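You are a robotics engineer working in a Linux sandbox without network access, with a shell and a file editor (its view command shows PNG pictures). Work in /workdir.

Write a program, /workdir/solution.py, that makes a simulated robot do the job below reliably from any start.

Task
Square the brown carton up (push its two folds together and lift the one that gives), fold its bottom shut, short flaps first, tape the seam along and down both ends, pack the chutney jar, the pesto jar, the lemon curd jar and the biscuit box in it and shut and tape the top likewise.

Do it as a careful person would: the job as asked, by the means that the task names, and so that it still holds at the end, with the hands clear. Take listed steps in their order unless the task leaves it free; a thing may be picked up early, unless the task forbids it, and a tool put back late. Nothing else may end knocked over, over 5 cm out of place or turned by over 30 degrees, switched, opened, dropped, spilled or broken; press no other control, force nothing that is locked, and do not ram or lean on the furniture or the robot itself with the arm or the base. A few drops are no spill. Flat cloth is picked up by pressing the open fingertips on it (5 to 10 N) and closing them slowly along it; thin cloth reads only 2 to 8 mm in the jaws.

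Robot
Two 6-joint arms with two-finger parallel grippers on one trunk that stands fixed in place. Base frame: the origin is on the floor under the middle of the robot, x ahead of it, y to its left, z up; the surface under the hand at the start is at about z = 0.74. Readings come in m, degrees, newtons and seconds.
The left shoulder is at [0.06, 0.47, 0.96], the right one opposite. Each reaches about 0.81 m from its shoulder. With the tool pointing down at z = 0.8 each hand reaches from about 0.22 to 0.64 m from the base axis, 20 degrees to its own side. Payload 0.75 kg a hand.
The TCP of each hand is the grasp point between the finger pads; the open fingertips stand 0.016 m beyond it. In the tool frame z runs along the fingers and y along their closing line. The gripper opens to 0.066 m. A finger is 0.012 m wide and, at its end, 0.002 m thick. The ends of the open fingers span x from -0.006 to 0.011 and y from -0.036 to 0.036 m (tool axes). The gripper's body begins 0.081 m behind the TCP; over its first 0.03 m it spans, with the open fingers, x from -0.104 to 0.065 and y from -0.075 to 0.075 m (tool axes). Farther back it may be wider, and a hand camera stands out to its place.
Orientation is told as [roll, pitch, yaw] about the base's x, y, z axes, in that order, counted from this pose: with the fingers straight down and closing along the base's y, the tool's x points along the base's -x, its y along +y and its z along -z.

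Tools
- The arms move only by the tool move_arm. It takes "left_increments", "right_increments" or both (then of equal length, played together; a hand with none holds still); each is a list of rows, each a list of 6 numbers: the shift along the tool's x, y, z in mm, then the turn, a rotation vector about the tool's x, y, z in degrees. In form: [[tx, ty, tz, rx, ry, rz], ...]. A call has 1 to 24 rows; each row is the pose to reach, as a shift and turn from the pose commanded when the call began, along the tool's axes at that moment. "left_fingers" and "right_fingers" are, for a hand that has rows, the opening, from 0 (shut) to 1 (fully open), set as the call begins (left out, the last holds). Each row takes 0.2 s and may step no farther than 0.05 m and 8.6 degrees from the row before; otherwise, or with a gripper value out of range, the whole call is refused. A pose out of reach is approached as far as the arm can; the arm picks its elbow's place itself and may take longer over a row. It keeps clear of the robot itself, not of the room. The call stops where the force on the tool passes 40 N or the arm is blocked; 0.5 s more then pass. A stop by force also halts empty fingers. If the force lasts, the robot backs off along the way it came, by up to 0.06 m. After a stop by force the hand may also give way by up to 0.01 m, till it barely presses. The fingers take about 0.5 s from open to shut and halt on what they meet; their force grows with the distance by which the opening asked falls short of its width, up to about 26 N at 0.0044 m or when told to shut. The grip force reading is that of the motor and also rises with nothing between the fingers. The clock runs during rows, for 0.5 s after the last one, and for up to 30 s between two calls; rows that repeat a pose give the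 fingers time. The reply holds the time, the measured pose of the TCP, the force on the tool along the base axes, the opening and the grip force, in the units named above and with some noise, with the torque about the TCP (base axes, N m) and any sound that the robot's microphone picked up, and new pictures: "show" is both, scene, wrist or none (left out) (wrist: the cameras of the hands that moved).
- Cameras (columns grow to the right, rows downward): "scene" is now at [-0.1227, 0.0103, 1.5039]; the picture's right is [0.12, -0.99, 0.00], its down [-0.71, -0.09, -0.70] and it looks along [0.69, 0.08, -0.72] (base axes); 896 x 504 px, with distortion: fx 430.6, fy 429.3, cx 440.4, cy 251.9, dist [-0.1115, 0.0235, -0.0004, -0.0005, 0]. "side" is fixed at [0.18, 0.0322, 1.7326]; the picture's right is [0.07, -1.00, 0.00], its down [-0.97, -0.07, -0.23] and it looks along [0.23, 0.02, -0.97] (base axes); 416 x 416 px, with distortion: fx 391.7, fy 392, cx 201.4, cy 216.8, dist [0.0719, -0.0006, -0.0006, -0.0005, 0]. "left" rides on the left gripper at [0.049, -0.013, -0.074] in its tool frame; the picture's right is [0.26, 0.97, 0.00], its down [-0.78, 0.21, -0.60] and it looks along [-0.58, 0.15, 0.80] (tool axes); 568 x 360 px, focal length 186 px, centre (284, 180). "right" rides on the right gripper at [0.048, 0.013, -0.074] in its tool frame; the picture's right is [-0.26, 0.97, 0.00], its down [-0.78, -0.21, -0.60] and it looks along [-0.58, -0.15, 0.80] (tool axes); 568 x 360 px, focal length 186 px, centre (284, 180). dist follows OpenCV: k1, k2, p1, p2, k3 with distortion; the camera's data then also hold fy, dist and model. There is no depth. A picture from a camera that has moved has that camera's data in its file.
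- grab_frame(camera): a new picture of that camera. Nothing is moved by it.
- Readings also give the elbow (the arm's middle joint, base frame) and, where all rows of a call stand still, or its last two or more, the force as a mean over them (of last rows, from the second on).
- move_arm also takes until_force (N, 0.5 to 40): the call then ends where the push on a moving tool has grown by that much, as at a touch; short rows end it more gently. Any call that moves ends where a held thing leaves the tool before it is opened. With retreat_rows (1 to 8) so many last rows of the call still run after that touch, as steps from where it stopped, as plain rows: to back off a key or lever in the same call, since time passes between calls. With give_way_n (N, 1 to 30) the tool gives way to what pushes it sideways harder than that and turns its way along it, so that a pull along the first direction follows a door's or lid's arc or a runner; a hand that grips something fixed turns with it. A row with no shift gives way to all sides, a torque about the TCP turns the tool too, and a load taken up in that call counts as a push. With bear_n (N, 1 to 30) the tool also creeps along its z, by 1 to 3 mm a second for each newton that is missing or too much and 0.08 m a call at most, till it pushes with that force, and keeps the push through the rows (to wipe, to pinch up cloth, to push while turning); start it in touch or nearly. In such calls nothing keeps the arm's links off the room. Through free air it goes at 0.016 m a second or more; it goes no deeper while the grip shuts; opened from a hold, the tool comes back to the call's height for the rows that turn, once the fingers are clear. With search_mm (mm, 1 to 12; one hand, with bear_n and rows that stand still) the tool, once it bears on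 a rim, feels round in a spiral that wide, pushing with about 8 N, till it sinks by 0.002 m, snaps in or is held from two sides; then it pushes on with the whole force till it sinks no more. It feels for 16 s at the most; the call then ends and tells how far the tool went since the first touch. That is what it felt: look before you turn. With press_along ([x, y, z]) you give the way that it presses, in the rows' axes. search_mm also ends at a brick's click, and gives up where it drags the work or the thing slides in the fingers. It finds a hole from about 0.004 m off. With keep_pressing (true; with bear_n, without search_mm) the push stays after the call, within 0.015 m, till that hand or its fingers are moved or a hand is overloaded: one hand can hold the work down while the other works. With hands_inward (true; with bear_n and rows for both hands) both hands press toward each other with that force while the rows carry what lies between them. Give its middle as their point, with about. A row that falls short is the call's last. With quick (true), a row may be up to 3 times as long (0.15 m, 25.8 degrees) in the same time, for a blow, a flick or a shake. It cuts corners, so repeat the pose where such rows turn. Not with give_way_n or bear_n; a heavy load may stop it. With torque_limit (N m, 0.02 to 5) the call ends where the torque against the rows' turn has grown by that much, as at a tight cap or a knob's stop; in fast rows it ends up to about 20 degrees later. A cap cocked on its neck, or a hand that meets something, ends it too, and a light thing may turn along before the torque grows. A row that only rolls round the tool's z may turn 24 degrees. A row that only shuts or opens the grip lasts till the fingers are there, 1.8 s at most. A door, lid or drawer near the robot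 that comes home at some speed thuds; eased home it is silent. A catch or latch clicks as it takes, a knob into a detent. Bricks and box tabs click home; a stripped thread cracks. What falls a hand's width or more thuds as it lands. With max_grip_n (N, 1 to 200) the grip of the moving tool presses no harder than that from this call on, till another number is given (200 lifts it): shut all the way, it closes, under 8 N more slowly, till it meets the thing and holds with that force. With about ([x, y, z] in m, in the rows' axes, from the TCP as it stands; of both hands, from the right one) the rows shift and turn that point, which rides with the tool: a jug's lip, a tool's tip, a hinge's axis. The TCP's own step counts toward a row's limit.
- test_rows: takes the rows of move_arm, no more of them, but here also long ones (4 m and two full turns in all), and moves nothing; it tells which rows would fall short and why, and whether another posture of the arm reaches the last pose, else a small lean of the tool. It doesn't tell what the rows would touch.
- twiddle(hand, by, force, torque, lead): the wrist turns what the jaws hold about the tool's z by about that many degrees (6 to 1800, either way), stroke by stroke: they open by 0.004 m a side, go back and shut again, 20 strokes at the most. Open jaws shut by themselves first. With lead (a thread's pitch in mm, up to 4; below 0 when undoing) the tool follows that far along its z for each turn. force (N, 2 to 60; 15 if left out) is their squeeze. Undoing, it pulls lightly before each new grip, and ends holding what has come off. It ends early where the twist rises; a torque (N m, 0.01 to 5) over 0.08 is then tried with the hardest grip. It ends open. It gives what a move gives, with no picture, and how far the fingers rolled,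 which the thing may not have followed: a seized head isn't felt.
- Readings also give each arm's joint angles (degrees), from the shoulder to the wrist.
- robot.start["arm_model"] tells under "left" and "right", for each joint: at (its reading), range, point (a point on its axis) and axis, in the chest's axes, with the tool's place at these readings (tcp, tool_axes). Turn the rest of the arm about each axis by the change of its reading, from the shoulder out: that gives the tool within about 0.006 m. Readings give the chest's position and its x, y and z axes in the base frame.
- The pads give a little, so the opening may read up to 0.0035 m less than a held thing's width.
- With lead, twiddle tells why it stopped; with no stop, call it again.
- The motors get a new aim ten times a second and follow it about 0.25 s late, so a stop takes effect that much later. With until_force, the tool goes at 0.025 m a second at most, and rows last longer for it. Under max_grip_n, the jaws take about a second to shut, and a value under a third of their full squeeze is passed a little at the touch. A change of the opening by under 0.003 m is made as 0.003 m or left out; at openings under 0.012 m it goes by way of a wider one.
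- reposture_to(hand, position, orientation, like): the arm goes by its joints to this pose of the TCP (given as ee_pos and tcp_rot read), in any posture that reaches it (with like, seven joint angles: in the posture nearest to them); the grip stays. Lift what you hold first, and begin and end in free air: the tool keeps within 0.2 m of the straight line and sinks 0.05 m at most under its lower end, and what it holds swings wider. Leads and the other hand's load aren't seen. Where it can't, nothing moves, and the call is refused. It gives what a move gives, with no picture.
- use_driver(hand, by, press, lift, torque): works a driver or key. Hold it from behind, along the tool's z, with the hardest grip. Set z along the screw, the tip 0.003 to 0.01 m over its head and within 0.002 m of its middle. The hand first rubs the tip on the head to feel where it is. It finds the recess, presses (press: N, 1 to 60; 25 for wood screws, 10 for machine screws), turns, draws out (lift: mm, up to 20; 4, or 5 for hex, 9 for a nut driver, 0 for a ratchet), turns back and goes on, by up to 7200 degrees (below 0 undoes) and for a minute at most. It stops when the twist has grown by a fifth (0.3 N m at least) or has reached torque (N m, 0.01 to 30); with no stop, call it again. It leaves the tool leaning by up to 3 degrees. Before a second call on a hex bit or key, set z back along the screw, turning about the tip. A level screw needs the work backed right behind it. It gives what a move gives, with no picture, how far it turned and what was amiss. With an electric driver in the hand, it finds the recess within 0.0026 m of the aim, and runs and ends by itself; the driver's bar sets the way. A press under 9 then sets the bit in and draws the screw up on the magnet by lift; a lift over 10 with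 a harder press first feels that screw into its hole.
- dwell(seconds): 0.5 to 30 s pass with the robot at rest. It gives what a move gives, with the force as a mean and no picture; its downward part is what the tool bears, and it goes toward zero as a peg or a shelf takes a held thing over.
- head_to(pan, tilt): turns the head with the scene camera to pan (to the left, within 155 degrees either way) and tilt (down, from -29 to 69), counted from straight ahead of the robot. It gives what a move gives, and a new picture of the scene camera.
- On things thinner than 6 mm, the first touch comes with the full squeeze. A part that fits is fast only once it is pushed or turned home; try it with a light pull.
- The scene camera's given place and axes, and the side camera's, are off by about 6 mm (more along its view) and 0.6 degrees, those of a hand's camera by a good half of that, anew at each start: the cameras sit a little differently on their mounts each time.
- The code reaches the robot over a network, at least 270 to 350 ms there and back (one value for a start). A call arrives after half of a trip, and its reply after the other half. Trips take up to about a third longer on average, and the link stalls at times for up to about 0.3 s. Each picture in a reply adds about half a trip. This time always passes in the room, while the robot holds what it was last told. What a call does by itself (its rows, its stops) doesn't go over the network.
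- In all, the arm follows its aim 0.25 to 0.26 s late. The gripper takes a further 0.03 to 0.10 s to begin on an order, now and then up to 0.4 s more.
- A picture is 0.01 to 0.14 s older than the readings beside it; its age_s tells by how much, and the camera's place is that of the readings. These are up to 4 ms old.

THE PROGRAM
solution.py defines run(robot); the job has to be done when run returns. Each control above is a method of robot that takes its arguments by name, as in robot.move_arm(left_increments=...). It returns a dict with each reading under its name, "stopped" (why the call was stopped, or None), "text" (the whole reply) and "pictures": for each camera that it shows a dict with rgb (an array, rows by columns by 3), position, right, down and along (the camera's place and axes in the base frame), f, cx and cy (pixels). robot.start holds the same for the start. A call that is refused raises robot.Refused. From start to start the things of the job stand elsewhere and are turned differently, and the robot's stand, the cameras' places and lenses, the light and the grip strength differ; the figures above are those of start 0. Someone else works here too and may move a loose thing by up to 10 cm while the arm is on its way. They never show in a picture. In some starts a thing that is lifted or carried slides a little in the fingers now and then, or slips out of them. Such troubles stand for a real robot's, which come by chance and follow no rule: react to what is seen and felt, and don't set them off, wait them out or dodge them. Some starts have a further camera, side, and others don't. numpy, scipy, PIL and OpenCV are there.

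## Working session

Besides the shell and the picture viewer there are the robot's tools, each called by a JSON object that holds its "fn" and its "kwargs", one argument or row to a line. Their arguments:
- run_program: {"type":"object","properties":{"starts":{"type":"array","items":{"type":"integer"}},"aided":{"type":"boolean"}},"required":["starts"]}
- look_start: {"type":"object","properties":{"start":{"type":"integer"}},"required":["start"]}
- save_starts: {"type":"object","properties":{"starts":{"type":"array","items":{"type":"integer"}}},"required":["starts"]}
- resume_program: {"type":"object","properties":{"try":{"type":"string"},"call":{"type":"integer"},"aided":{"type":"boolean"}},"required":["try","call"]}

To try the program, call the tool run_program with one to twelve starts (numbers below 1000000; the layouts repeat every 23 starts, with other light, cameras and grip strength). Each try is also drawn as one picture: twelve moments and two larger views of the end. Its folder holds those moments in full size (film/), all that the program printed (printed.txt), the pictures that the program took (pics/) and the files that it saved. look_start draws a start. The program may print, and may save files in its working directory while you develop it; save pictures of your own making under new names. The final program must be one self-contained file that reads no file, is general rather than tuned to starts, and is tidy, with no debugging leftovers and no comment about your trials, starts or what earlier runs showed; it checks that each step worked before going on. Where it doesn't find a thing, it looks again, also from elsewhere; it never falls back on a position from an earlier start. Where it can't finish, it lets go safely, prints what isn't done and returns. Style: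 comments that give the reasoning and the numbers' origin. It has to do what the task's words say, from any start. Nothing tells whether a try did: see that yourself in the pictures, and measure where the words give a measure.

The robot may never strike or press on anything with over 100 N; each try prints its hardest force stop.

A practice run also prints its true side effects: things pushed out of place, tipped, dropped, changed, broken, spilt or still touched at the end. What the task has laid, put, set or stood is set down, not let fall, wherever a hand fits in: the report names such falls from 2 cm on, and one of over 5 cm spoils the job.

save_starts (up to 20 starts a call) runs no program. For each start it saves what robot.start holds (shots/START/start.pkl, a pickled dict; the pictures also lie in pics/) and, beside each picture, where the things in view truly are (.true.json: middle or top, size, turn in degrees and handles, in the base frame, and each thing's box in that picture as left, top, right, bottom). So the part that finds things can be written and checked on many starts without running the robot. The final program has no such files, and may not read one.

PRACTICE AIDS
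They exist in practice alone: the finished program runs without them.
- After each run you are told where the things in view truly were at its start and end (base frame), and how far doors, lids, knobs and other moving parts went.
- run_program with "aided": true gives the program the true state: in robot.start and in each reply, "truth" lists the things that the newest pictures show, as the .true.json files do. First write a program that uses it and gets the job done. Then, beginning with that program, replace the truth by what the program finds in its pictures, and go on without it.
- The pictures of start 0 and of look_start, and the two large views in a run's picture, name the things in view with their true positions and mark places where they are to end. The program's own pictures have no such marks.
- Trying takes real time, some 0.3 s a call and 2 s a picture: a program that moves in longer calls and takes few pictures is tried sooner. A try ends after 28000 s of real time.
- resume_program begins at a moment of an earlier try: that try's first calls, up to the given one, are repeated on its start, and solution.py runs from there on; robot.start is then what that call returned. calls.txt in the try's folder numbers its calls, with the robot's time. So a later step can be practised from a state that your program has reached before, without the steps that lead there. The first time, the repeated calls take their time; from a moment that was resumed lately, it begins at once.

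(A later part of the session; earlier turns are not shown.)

```bash
cd /workdir && ls && cat dev/q5.py
```

```text
L
__pycache__
dev
mk.sh
pics
runs
shots
solution.py
src
start0
v
def run(robot):
    b=Body(robot,resume=("074",179)); L,R=b.arms
    M,a,s=frame(b); Lc=M-s*.0767+Z*.004; Rc=M+s*.0767+Z*.004
    b.move({L:L.shifted(-Z*.003)},push={L:-Z*7})
    def right(g,l,r=.06,off=-.03):
        ax=turn(s,-12)@turn(a,-l)@tool_axes(-Z,a)
        return tips_at(on_flap(Rc+a*off,s,g,r)+turn(np.cross(s,Z),g)@s*.004,ax)
    b.move({R:R.shifted(s*.07+Z*.02)},fingers={R:0})
    b.travel({R:R.postures((right(-14,30)[0]+Z*.05,right(0,30)[1]))[0]})
    b.place({R:right(-14,30)},step=.015)
    for g,f in ((3,4),(12,7),(20,7),(30,5),(45,4),(60,4),(75,4),(90,4),(94,7)):
        b.move({R:right(g,30)},step=.01,push={R:turn(np.cross(s,Z),g)@-s*f}); b.st(g); b.ang()
    M,a,s=frame(b); Lc=M-s*.0767+Z*.004
    b.move({L:[L.shifted(Z*.03-s*.005),L.shifted(Z*.07-s*.04)]},push={L:0*Z},step=.012); b.ang('off')
    ax=turn(a,12)@leaning(-a,35)
    def left(g,r=.047,ax=ax):
        y=ax[:,1]*np.sign(ax[:,1]@s)
        return tips_at(on_flap(Lc+a*.062,-s,g,r)+turn(np.cross(-s,Z),g)@-s*.005+y*.034,ax)
    b.move({L:L.shifted(Z*.03+a*.04)},fingers={L:1})
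    b.travel({L:L.postures((left(25,.055)[0]+Z*.03,ax))[0]})
    b.place({L:left(28,.055)},step=.015); b.ang()
    for g,r in ((50,.052),(70,.048),(88,.044)):
        b.move({L:left(g,r)},step=.01,push={L:-Z*3}); b.st(g); b.ang()
    b.move({L:left(96,.042,leaning(-a,35))},step=.01,push={L:-Z*9}); b.st(g); b.ang()
    b.move({R:R.shifted(Z*.1+s*.05)},push={R:0*Z}); b.ang('held')
```

```bash
cd /workdir && cat src/a_core.py && cat dev/hooks.py
```

```text
import warnings

import cv2
import numpy as np
from scipy import ndimage, optimize
from scipy.spatial.transform import Rotation

warnings.filterwarnings("ignore", message="Gimbal lock")


class Failed(Exception):
    """A step did not work and cannot be repeated to any purpose."""


# ----------------------------------------------------------------------------
# Geometry.  A pose is a pair (position, rotation matrix) in the base frame.
# ----------------------------------------------------------------------------
X, Y, Z = np.eye(3)
FINGERS_DOWN = np.diag([-1.0, 1.0, -1.0])


def vec(*parts):
    return np.array(parts, float)


def unit(v):
    return np.asarray(v, float) / np.linalg.norm(v)


def flat(v):
    return np.asarray(v, float) * (1, 1, 0)


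def heading(degrees):
    return vec(np.cos(np.radians(degrees)), np.sin(np.radians(degrees)), 0)


def bearing(v):
    return float(np.degrees(np.arctan2(v[1], v[0])))


def wrap(degrees, period=360):
    return (degrees + period / 2) % period - period / 2


def turn(axis, degrees):
    return Rotation.from_rotvec(unit(axis) * np.radians(degrees)).as_matrix()


def rotvec(matrix):
    return np.degrees(Rotation.from_matrix(matrix).as_rotvec())


def tool_axes(along, back):
    """Tool frame whose fingers point `along` and whose x (the camera's side) is nearest to `back`."""
    z = unit(along)
    x = unit(back - (back @ z) * z)
    return np.column_stack([x, np.cross(z, x), z])


def leaning(toward, tilt):
    """Fingers `tilt` degrees up from straight down toward a level direction, camera below."""
    s, c = np.sin(np.radians(tilt)), np.cos(np.radians(tilt))
    return tool_axes(toward * s - Z * c, -toward * c - Z * s)


TIP = 0.016  # the fingertips stand this far beyond the TCP


def tips_at(point, axes):
    return point - axes[:, 2] * TIP, axes


# ----------------------------------------------------------------------------
# The arms.  Link lengths and joint ranges are those of robot.start["arm_model"].
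# ----------------------------------------------------------------------------
UPPER_ARM = vec(0.05955, 0, 0.3)
FOREARM, HAND = 0.3, 0.1998
RANGES = np.array([[-175, 175], [-104, 70], [2, 178], [-175, 175], [-105, 126], [-175, 175]], float)
STIFFNESS = vec(84, 265, 240, 64, 120, 20)  # N m / rad, from the force readings while pressing


class Arm:
    """Kinematics of one arm, and the command that brings its soft joints to a wanted pose."""

    def __init__(self, name):
        self.name = name
        self.sign = 1 if name == "right" else -1
        self.shoulder = vec(0.06, -0.47 * self.sign, 0.96)

    def read(self, reply):
        name = self.name
        axes = Rotation.from_euler("xyz", reply[name + "_tcp_rot"], degrees=True).as_matrix()
        self.pose = vec(*reply[name + "_ee_pos"]), axes @ FINGERS_DOWN
        self.joints = np.delete(vec(*reply[name + "_joint angles"]), 2)
        self.force = vec(*reply[name + "_wrist_force"])
        self.gap = reply[name + "_finger_gap"]

    def take_stock(self):
        """After a stop the robot's command is the measured pose."""
        self.goal = self.sent = self.pose
        self.goal_joints = self.joints
        self.lean = np.zeros(6)
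        self.trim = np.zeros(6)
        self.push = np.zeros(3)

    def chain(self, q):
        """Elbow, wrist and tool pose at these joint angles."""
        axes = turn(Z, self.sign * q[0]) @ turn(Y, q[1])
        elbow = self.shoulder + axes @ UPPER_ARM
        axes = axes @ turn(Y, q[2] - 90)
        wrist = elbow + axes[:, 0] * FOREARM
        axes = axes @ turn(X, self.sign * q[3]) @ turn(Y, q[4]) @ turn(X, self.sign * q[5])
        return elbow, wrist, (wrist + axes[:, 0] * HAND, axes[:, ::-1] * (-1, 1, 1))

    def postures(self, pose):
        """The two elbow-up solutions (wrist plain, wrist flipped), or none when out of reach."""
        position, axes = pose
        wrist = position - axes[:, 2] * HAND - self.shoulder
        upper, span, out = np.linalg.norm(UPPER_ARM), np.linalg.norm(wrist), np.hypot(*wrist[:2])
        cosine = (upper ** 2 + span ** 2 - FOREARM ** 2) / (2 * upper * span)
        if abs(cosine) > 1:
            return []
        rise = np.arctan2(wrist[2], out) + np.arccos(cosine)
        slope = np.degrees(np.arctan2(wrist[2] - upper * np.sin(rise), out - upper * np.cos(rise)))
        shoulder = 90 - np.degrees(rise + np.arctan2(UPPER_ARM[0], UPPER_ARM[2]))
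        forearm = turn(Z, bearing(wrist)) @ turn(Y, -slope)
        a, b, c = Rotation.from_matrix(forearm.T @ (axes * (-1, 1, 1))[:, ::-1]).as_euler("XYX", degrees=True)
        arm = self.sign * bearing(wrist), shoulder, 90 - slope - shoulder
        return [vec(*arm, self.sign * a, b, self.sign * c),
                vec(*arm, wrap(self.sign * a + 180), -b, wrap(self.sign * c + 180))]

    def nearest(self, pose, q):
        """The posture that a continuous motion from q takes; rolls may run past their ranges."""
        found = [q + wrap(p - q) for p in self.postures(pose)]
        return min(found, key=lambda p: np.abs(p - q).sum()) if found else None

    def aim(self, pose, fade=True):
        """Make `pose` the goal and return the command for it: goal plus sag plus friction lag."""
        q = self.nearest(pose, self.goal_joints)
        if q is None or room(q) < 0:
            raise Failed(f"the {self.name} arm cannot reach {np.round(pose[0], 3)}")
        self.lean = np.clip(self.lean + (q - self.goal_joints) / 0.2, -1, 1)
        if fade:  # a correction only holds near the place where it was measured
            self.trim = self.trim * np.exp(-np.linalg.norm(pose[0] - self.goal[0]) / 0.15)
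        self.goal, self.goal_joints = pose, q
        # Fitted to the joint readings in free air: gravity pulls shoulder and elbow down, and a moving
        # joint trails by its friction, which in the shoulder grows with the hand's lever (degrees).
        lever = np.linalg.norm(flat(pose[0] - pose[1][:, 2] * HAND * 0.6 - self.shoulder))
        sag = vec(0, 2.75 * lever - 0.25, 0.5, 0, 0, 0)
        friction = vec(0.15, 1.8 * lever - 0.05, 0.53, 0.2, 0.22, 0.22)
        give = self.give(q, self.push) if self.push.any() else 0
        return self.chain(np.clip(q - sag + self.lean * friction + self.trim + give, *RANGES.T))[2]

    def give(self, q, force):
        """By how many degrees the joints must be sent past q to press with this force at the fingertips."""
        tips = [pose[0] + pose[1][:, 2] * TIP for *_, pose in map(self.chain, [q, *(q + np.eye(6) * 0.1)])]
        return np.degrees((tips[1:] - tips[0]) @ force / np.radians(0.1) / STIFFNESS)

    @property
    def lag(self):
        """How far the tool has stayed behind its goal: about 2 mm in free air, more against a thing."""
        return self.goal[0] - self.pose[0]

    @property
    def tips(self):
        return self.pose[0] + self.pose[1][:, 2] * TIP

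    def shifted(self, by):
        return self.goal[0] + by, self.goal[1]


def room(q):
    """Degrees left to the nearest joint limit."""
    return float(np.minimum(q - RANGES[:, 0], RANGES[:, 1] - q).min())


def between(start, end, count):
    swing = Rotation.from_matrix(start[1].T @ end[1]).as_rotvec()
    return [(start[0] + (end[0] - start[0]) * t, start[1] @ Rotation.from_rotvec(swing * t).as_matrix())
            for t in np.arange(1, count + 1) / count]


def increment(base, pose):
    return [*map(float, base[1].T @ (pose[0] - base[0]) * 1000), *map(float, rotvec(base[1].T @ pose[1]))]


class Body:
    """Both arms, moved by poses in the base frame."""

    def __init__(self, robot):
        self.robot = robot
        self.left, self.right = self.arms = Arm("left"), Arm("right")
        for arm in self.arms:
            arm.read(robot.start)
            arm.take_stock()

    def call(self, name, **arguments):
        reply = getattr(self.robot, name)(**arguments)
        if "left_ee_pos" in reply:
            for arm in self.arms:
                arm.read(reply)
        return reply

    def reposture(self, arm, q):
        """Go to these joint angles by the robot's own planner, which also makes the command known."""
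        arm.goal_joints, arm.lean, arm.trim = q, np.zeros(6), np.zeros(6)
        position, axes = arm.sent = arm.aim(arm.chain(q)[2])
        self.call("reposture_to", hand=arm.name, position=position.tolist(), like=np.insert(q, 2, 0).tolist(),
                  orientation=Rotation.from_matrix(axes @ FINGERS_DOWN).as_euler("xyz", degrees=True).tolist())

    def move(self, paths, step=0.03, swing=6.0, fingers=None, push=None, rest=0, **options):
        """Play {arm: pose or list of poses} together.  Returns why the robot stopped, or None.

        step (m) and swing (degrees) limit a row of 0.2 s; rest adds rows that stand still;
        push is {arm: force} that the fingertips are to exert from the first of the poses on.
        """
        fingers, push = fingers or {}, push or {}
        paths = {arm: [path] if isinstance(path, tuple) else list(path) for arm, path in paths.items()}
        for arm in (*fingers, *push):
            paths.setdefault(arm, [arm.goal])
        rows = {arm: [] for arm in paths}
        for i in range(max(map(len, paths.values()))):
            ends = {arm: path[min(i, len(path) - 1)] for arm, path in paths.items()}
            gains = {arm: push.get(arm, arm.push) - arm.push for arm in paths}
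            count = int(np.ceil(max(max(np.linalg.norm(end[0] - arm.goal[0]) / step, np.linalg.norm(gains[arm]) / 4,
                                        np.linalg.norm(rotvec(arm.goal[1].T @ end[1])) / swing, 1)
                                    for arm, end in ends.items()) - 1e-6))
            for arm, end in ends.items():
                for pose in between(arm.goal, end, count):
                    arm.push = arm.push + gains[arm] / count
                    rows[arm].append(arm.aim(pose))
        return self.send({arm: poses + poses[-1:] * rest for arm, poses in rows.items()}, fingers, **options)

    def send(self, commands, fingers=None, **options):
        """Send {arm: commanded poses}, with rows added where a step is over the robot's limit."""
        rows = {arm: [arm.sent] for arm in commands}
        for poses in zip(*commands.values()):
            steps = [increment(rows[arm][-1], pose) for arm, pose in zip(rows, poses)]
            count = 1 + int(max(max(np.linalg.norm(step[:3]) / 49, np.linalg.norm(step[3:]) / 8.4) for step in steps))
            for arm, pose in zip(rows, poses):
                rows[arm] += between(rows[arm][-1], pose, count)
        for first in range(1, len(next(iter(rows.values()))), 24):
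            arguments = dict(options)
            for arm, poses in rows.items():
                batch = poses[first:first + 24]
                arguments[arm.name + "_increments"] = [increment(arm.sent, pose) for pose in batch]
                arm.sent = batch[-1]
                if fingers and arm in fingers and first == 1:
                    arguments[arm.name + "_fingers"] = float(fingers[arm])
            reply = self.call("move_arm", **arguments)
            stopped = reply["stopped"] or ("out of reach" if "out of reach" in reply["text"] else None)
            if stopped:
                for arm in rows:
                    arm.take_stock()
                return stopped
        return None

    def settle(self, *arms):
        """In free air: take out what the readings show to be left of the error."""
        rows = {}
        for arm in arms:
            error = arm.goal_joints - arm.nearest(arm.pose, arm.goal_joints)
            error[3:] *= abs(arm.goal_joints[4]) > 12  # a straight wrist's rolls are ill-defined
            lean = np.clip(arm.lean + error / 0.2, -1, 1)
            arm.lean, arm.trim = lean, np.clip(arm.trim + 0.8 * error, -2.5, 2.5)
            rows[arm] = [arm.aim(arm.goal)]
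        return self.send(rows)

    def place(self, paths, **options):
        """Move through free air and settle."""
        return self.move(paths, **options) or self.settle(*paths)

    def grip(self, fingers, **options):
        return self.move({}, fingers=fingers, rest=3, **options)

    def travel(self, targets, **options):
        """Go by the joints to {arm: joint angles}; the caller sees to it that the way is free."""
        count = max(np.max(np.abs(q - arm.goal_joints) / (3.5, 3, 4, 5, 4, 6)) for arm, q in targets.items())
        shares = np.linspace(0, 1, int(count) + 2)[1:]
        return self.move({arm: [arm.chain(arm.goal_joints + (q - arm.goal_joints) * t)[2] for t in shares]
                          for arm, q in targets.items()}, step=0.045, swing=7.5, **options)

    def feel(self, ways, reach, lag=0.004, step=0.004):
        """Advance {arm: direction} in steps till each arm trails by `lag`, so touches something.

        The force readings carry up to 15 N of friction, while the pose readings are steady.
        Returns the arms that touched within `reach`.
        """
        ways, touched = dict(ways), []
        for _ in range(int(np.ceil(reach / step))):
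            stopped = self.move({arm: arm.shifted(way * step) for arm, way in ways.items()})
            for arm in [arm for arm, way in ways.items() if stopped or arm.lag @ way > lag]:
                touched.append(arm)
                del ways[arm]
            if not ways:
                break
        return touched

# ======================= development hooks =======================
import builtins,pickle,os,glob,time as _time
np.set_printoptions(precision=4, suppress=True, linewidth=200)
_log=open('log.txt','a') if os.path.exists('.link') else None
def log(*a):
    builtins.print(*a,file=_log,flush=True) if _log else builtins.print(*a)
A=vec
_Body=Body
class Body(_Body):
    def __init__(s,robot,resume=None):
        _Body.__init__(s,robot); s.n=0; s.T={}; s.hist={}; s.note(robot.start); s.extra={}
        if resume:
            run,n=resume; H=pickle.load(open(glob.glob('/workdir/runs/%s*/hist.pkl'%run)[0],'rb'))
            s.n=n; s.hist={k:v for k,v in H.items() if k<=n}; st=pickle.loads(H[n])
            for a in s.arms:
                if n and 'left_ee_pos' in robot.start: a.__dict__.update({k:v for k,v in st[a.name].items() if k not in('pose','joints','force','gap')})
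                else: a.__dict__.update(st[a.name])
            s.T=st['T']; s.extra=st['extra']
        else:
            for a in s.arms: s.reposture(a,a.joints)
    def note(s,r):
        for t in r.get('truth') or []: s.T[t['name']]=dict(t,at=s.n)
        if r.get('stopped'): log('STOPPED',s.n,r['stopped'][:110])
        ex=[l for l in r['text'].split('\n') if l and not l.startswith(('left_','right_','chest','head pan','time_s','taken','left joints allow','right joints allow','stops so far','stopped in'))]
        if ex: log('  [%d]'%s.n,' | '.join(ex))
    def call(s,name,**k):
        r=_Body.call(s,name,**k); s.n+=1; s.note(r)
        if r.get('stopped') and not getattr(s,'soft',0): s.ang('stop'); raise SystemExit
        for a in s.arms:
            if a.name+'_increments' in k and abs(a.joints[4])<18: log('   !! %s q5=%.0f at %d'%(a.name,a.joints[4],s.n))
        if 0:
            with open('stiff.pkl','ab') as f: pickle.dump([(a.name,a.nearest(a.sent,a.goal_joints),a.joints,a.force,r[a.name+'_moment']) for a in s.arms],f)
        return r
    def mark(s,tag=None):
        s.hist[s.n]=pickle.dumps(dict(left=s.left.__dict__,right=s.right.__dict__,T=s.T,extra=s.extra)); pickle.dump(s.hist,open('hist.pkl','wb'))
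        if tag: log('== MARK',tag,s.n)
    def grab(s,*cams):
        for c in cams: r=s.call('grab_frame',camera=c)
        return r['pictures'][cams[-1]]
    def st(s,tag='',arms=None):
        s.mark()
        log(tag,'#%d'%s.n,*['%s tip%s lag%s F%s g%.4f'%(a.name[0],a.tips.round(3),(a.lag*1000).round(0),a.force.round(0),a.gap) for a in arms or s.arms])
    def ang(s,tag='',cam='scene'):
        if cam: s.grab(cam)
        o=[]; s.mark()
        for n,t in sorted(s.T.items()):
            if 'now' in t and t['at']>=s.n-1 and (abs(t['now'])>2.5 or 'flap' not in n) and n[13:] not in('back wall','right wall'): o.append('%s=%.0f'%(''.join(w[0] for w in n.split()[2:]) if 'flap' not in n else n.split()[2][:2]+n.split()[3][0].upper(),t['now']))
        c=s.T.get('brown carton',{})
        log(tag,'#%d'%s.n,' '.join(o),'| c',c.get('centre'),c.get('yaw'),c.get('tilt'),'' if c.get('at',0)>=s.n-1 else 'old')
    def repo(s,arm,pose,flip=0):
        q=arm.postures(pose)[flip]; arm.goal_joints=q; arm.lean*=0; arm.trim*=0; p,R=arm.sent=arm.aim(pose)
        return s.call('reposture_to',hand=arm.name,position=list(map(float,p)),orientation=list(map(float,Rotation.from_matrix(R@FINGERS_DOWN).as_euler('xyz',degrees=True))),like=list(map(float,np.insert(q,2,0))))
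def flat_frame(T):
    i=T['brown carton inside']; u=heading(i['yaw']); v=np.cross(Z,u)
    o=A(*i['top'])+v*.0445; o[2]=.74
    return o,u,v
def dump(b,*names):
    for n,t in sorted(b.T.items()):
        if t['at']>=b.n-1 and any(k in n for k in names): log('    ',n,{k:v for k,v in t.items() if k not in('name','box','at','moves','shut_open')})
def cframe(b):
    c=b.T['brown carton']; u=heading(c['yaw']); return A(*c['centre'][:2],.74),u,np.cross(Z,u)
def hinge(b,name):
    t=b.T['brown carton '+name+' flap']; ax=unit(A(*t['axis'])); return A(*t['pivot']),ax,np.cross(ax,Z)
def flap(b,name):
    """crease middle, outward direction, angle of a flap from the truth, the tube standing."""
    t=b.T['brown carton '+name+' flap']; p=A(*t['pivot']); ax=unit(flat(A(*t['axis'])))
    return p,np.cross(Z,ax),t['now']
def park(b,arm):
    b.travel({arm:arm.nearest((A(.3,-arm.sign*.27,1.08),tool_axes(-Z,arm.goal[1][:,0])),arm.goal_joints)})
def frame(b,w='bottom'):
    N=flap(b,'right '+w)[0]; F=flap(b,'left '+w)[0]; a=np.cross(flap(b,'back '+w)[1],Z)
    return (N+F)/2,a,np.cross(Z,a)
```

{"fn": "resume_program", "kwargs": {
  "try": "074_start0",
  "call": 179,
  "aided": true
}}

```text
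start 0: the program ran to its end; ended at 286 s after 40 calls; force stops 0; side effects: carton back bottom is still touched; carton front bottom is still touched; picture: runs/075_start0/film.png
truly, at the start (base frame, m): brown carton middle [0.358, 0.006, 0.742], turned -72.0 degrees; chutney jar middle [0.684, 0.192, 0.778], turned 73.0 degrees; brown carton inside top [0.316, -0.008, 0.818], turned -72.0 degrees; pesto jar middle [0.605, 0.204, 0.778], turned 82.0 degrees; lemon curd jar middle [0.526, 0.217, 0.778], turned 91.0 degrees; biscuit box middle [0.447, 0.229, 0.774], turned 81.0 degrees; brown carton back bottom flap middle [0.319, -0.164, 0.751], turned to 0.0 degrees (shut 90.0, open 0.0); brown carton back wall middle [0.404, -0.137, 0.751], turned to 178.0 degrees (shut 90.0, open 0.0); brown carton front bottom flap middle [0.274, -0.021, 0.742], turned to 0.0 degrees (shut 90.0, open 0.0); brown carton left bottom flap middle [0.27, 0.004, 0.748], turned to 0.0 degrees (shut 90.0, open 0.0); brown carton left wall middle [0.351, 0.03, 0.748], turned to 2.0 degrees (shut 90.0, open 0.0); brown carton back top flap middle [0.488, -0.11, 0.751], turned to 0.0 degrees (shut 90.0, open 0.0); brown carton front top flap middle [0.443, 0.033, 0.742], turned to 0.0 degrees (shut 90.0, open 0.0); brown carton left top flap middle [0.432, 0.055, 0.748], turned to 0.0 degrees (shut 90.0, open 0.0); pantry tray middle [0.558, 0.212, 0.746], turned 81.0 degrees
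truly, at the end (base frame, m): brown carton middle [0.375, 0.006, 0.866], turned 149.0 degrees; chutney jar middle [0.684, 0.192, 0.778], turned 73.0 degrees; brown carton inside top [0.336, -0.06, 0.911], turned 149.0 degrees; pesto jar middle [0.605, 0.204, 0.778], turned 82.0 degrees; lemon curd jar middle [0.526, 0.217, 0.778], turned 91.0 degrees; biscuit box middle [0.447, 0.229, 0.774], turned 81.0 degrees; brown carton right bottom flap middle [0.278, -0.027, 0.913], turned to 90.0 degrees (shut 90.0, open 0.0); brown carton right wall middle [0.246, -0.006, 0.866], turned to 87.4 degrees (shut 90.0, open 0.0); brown carton back bottom flap middle [0.31, -0.09, 0.917], turned to 90.3 degrees (shut 90.0, open 0.0); brown carton front bottom flap middle [0.356, -0.027, 0.919], turned to 87.9 degrees (shut 90.0, open 0.0); brown carton back wall middle [0.291, -0.123, 0.866], turned to 92.6 degrees (shut 90.0, open 0.0); brown carton left bottom flap middle [0.388, -0.09, 0.913], turned to 90.0 degrees (shut 90.0, open 0.0); brown carton right top flap middle [0.246, -0.006, 0.782], turned to 0.9 degrees (shut 90.0, open 0.0); brown carton back top flap middle [0.292, -0.121, 0.778], turned to 2.9 degrees (shut 90.0, open 0.0); brown carton front top flap middle [0.375, 0.005, 0.778], turned to 1.0 degrees (shut 90.0, open 0.0); pantry tray middle [0.558, 0.212, 0.746], turned 81.0 degrees
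truly, parts that move: brown carton back bottom flap turns from 90 (shut) to 0 (open) degrees: 0 at the start, -1.3 to 90.3 on the way, 90.3 at the end; brown carton back wall turns from 90 (shut) to 0 (open) degrees: 178 at the start, 92.6 to 178 on the way, 92.6 at the end; brown carton front bottom flap turns from 90 (shut) to 0 (open) degrees: 0 at the start, 0 to 90.3 on the way, 87.9 at the end; brown carton left bottom flap turns from 90 (shut) to 0 (open) degrees: 0 at the start, 0 to 90 on the way, 90 at the end; brown carton left wall turns from 90 (shut) to 0 (open) degrees: 2 at the start, 2 to 87.4 on the way, 87.4 at the end; brown carton back top flap turns from 90 (shut) to 0 (open) degrees: 0 at the start, 0 to 2.9 on the way, 2.9 at the end; brown carton front top flap turns from 90 (shut) to 0 (open) degrees: 0 at the start, 0 to 3.1 on the way, 1 at the end; brown carton left top flap turns from 90 (shut) to 0 (open) degrees: 0 at the start, -1.1 to 0 on the way, -1.1 at the end
```

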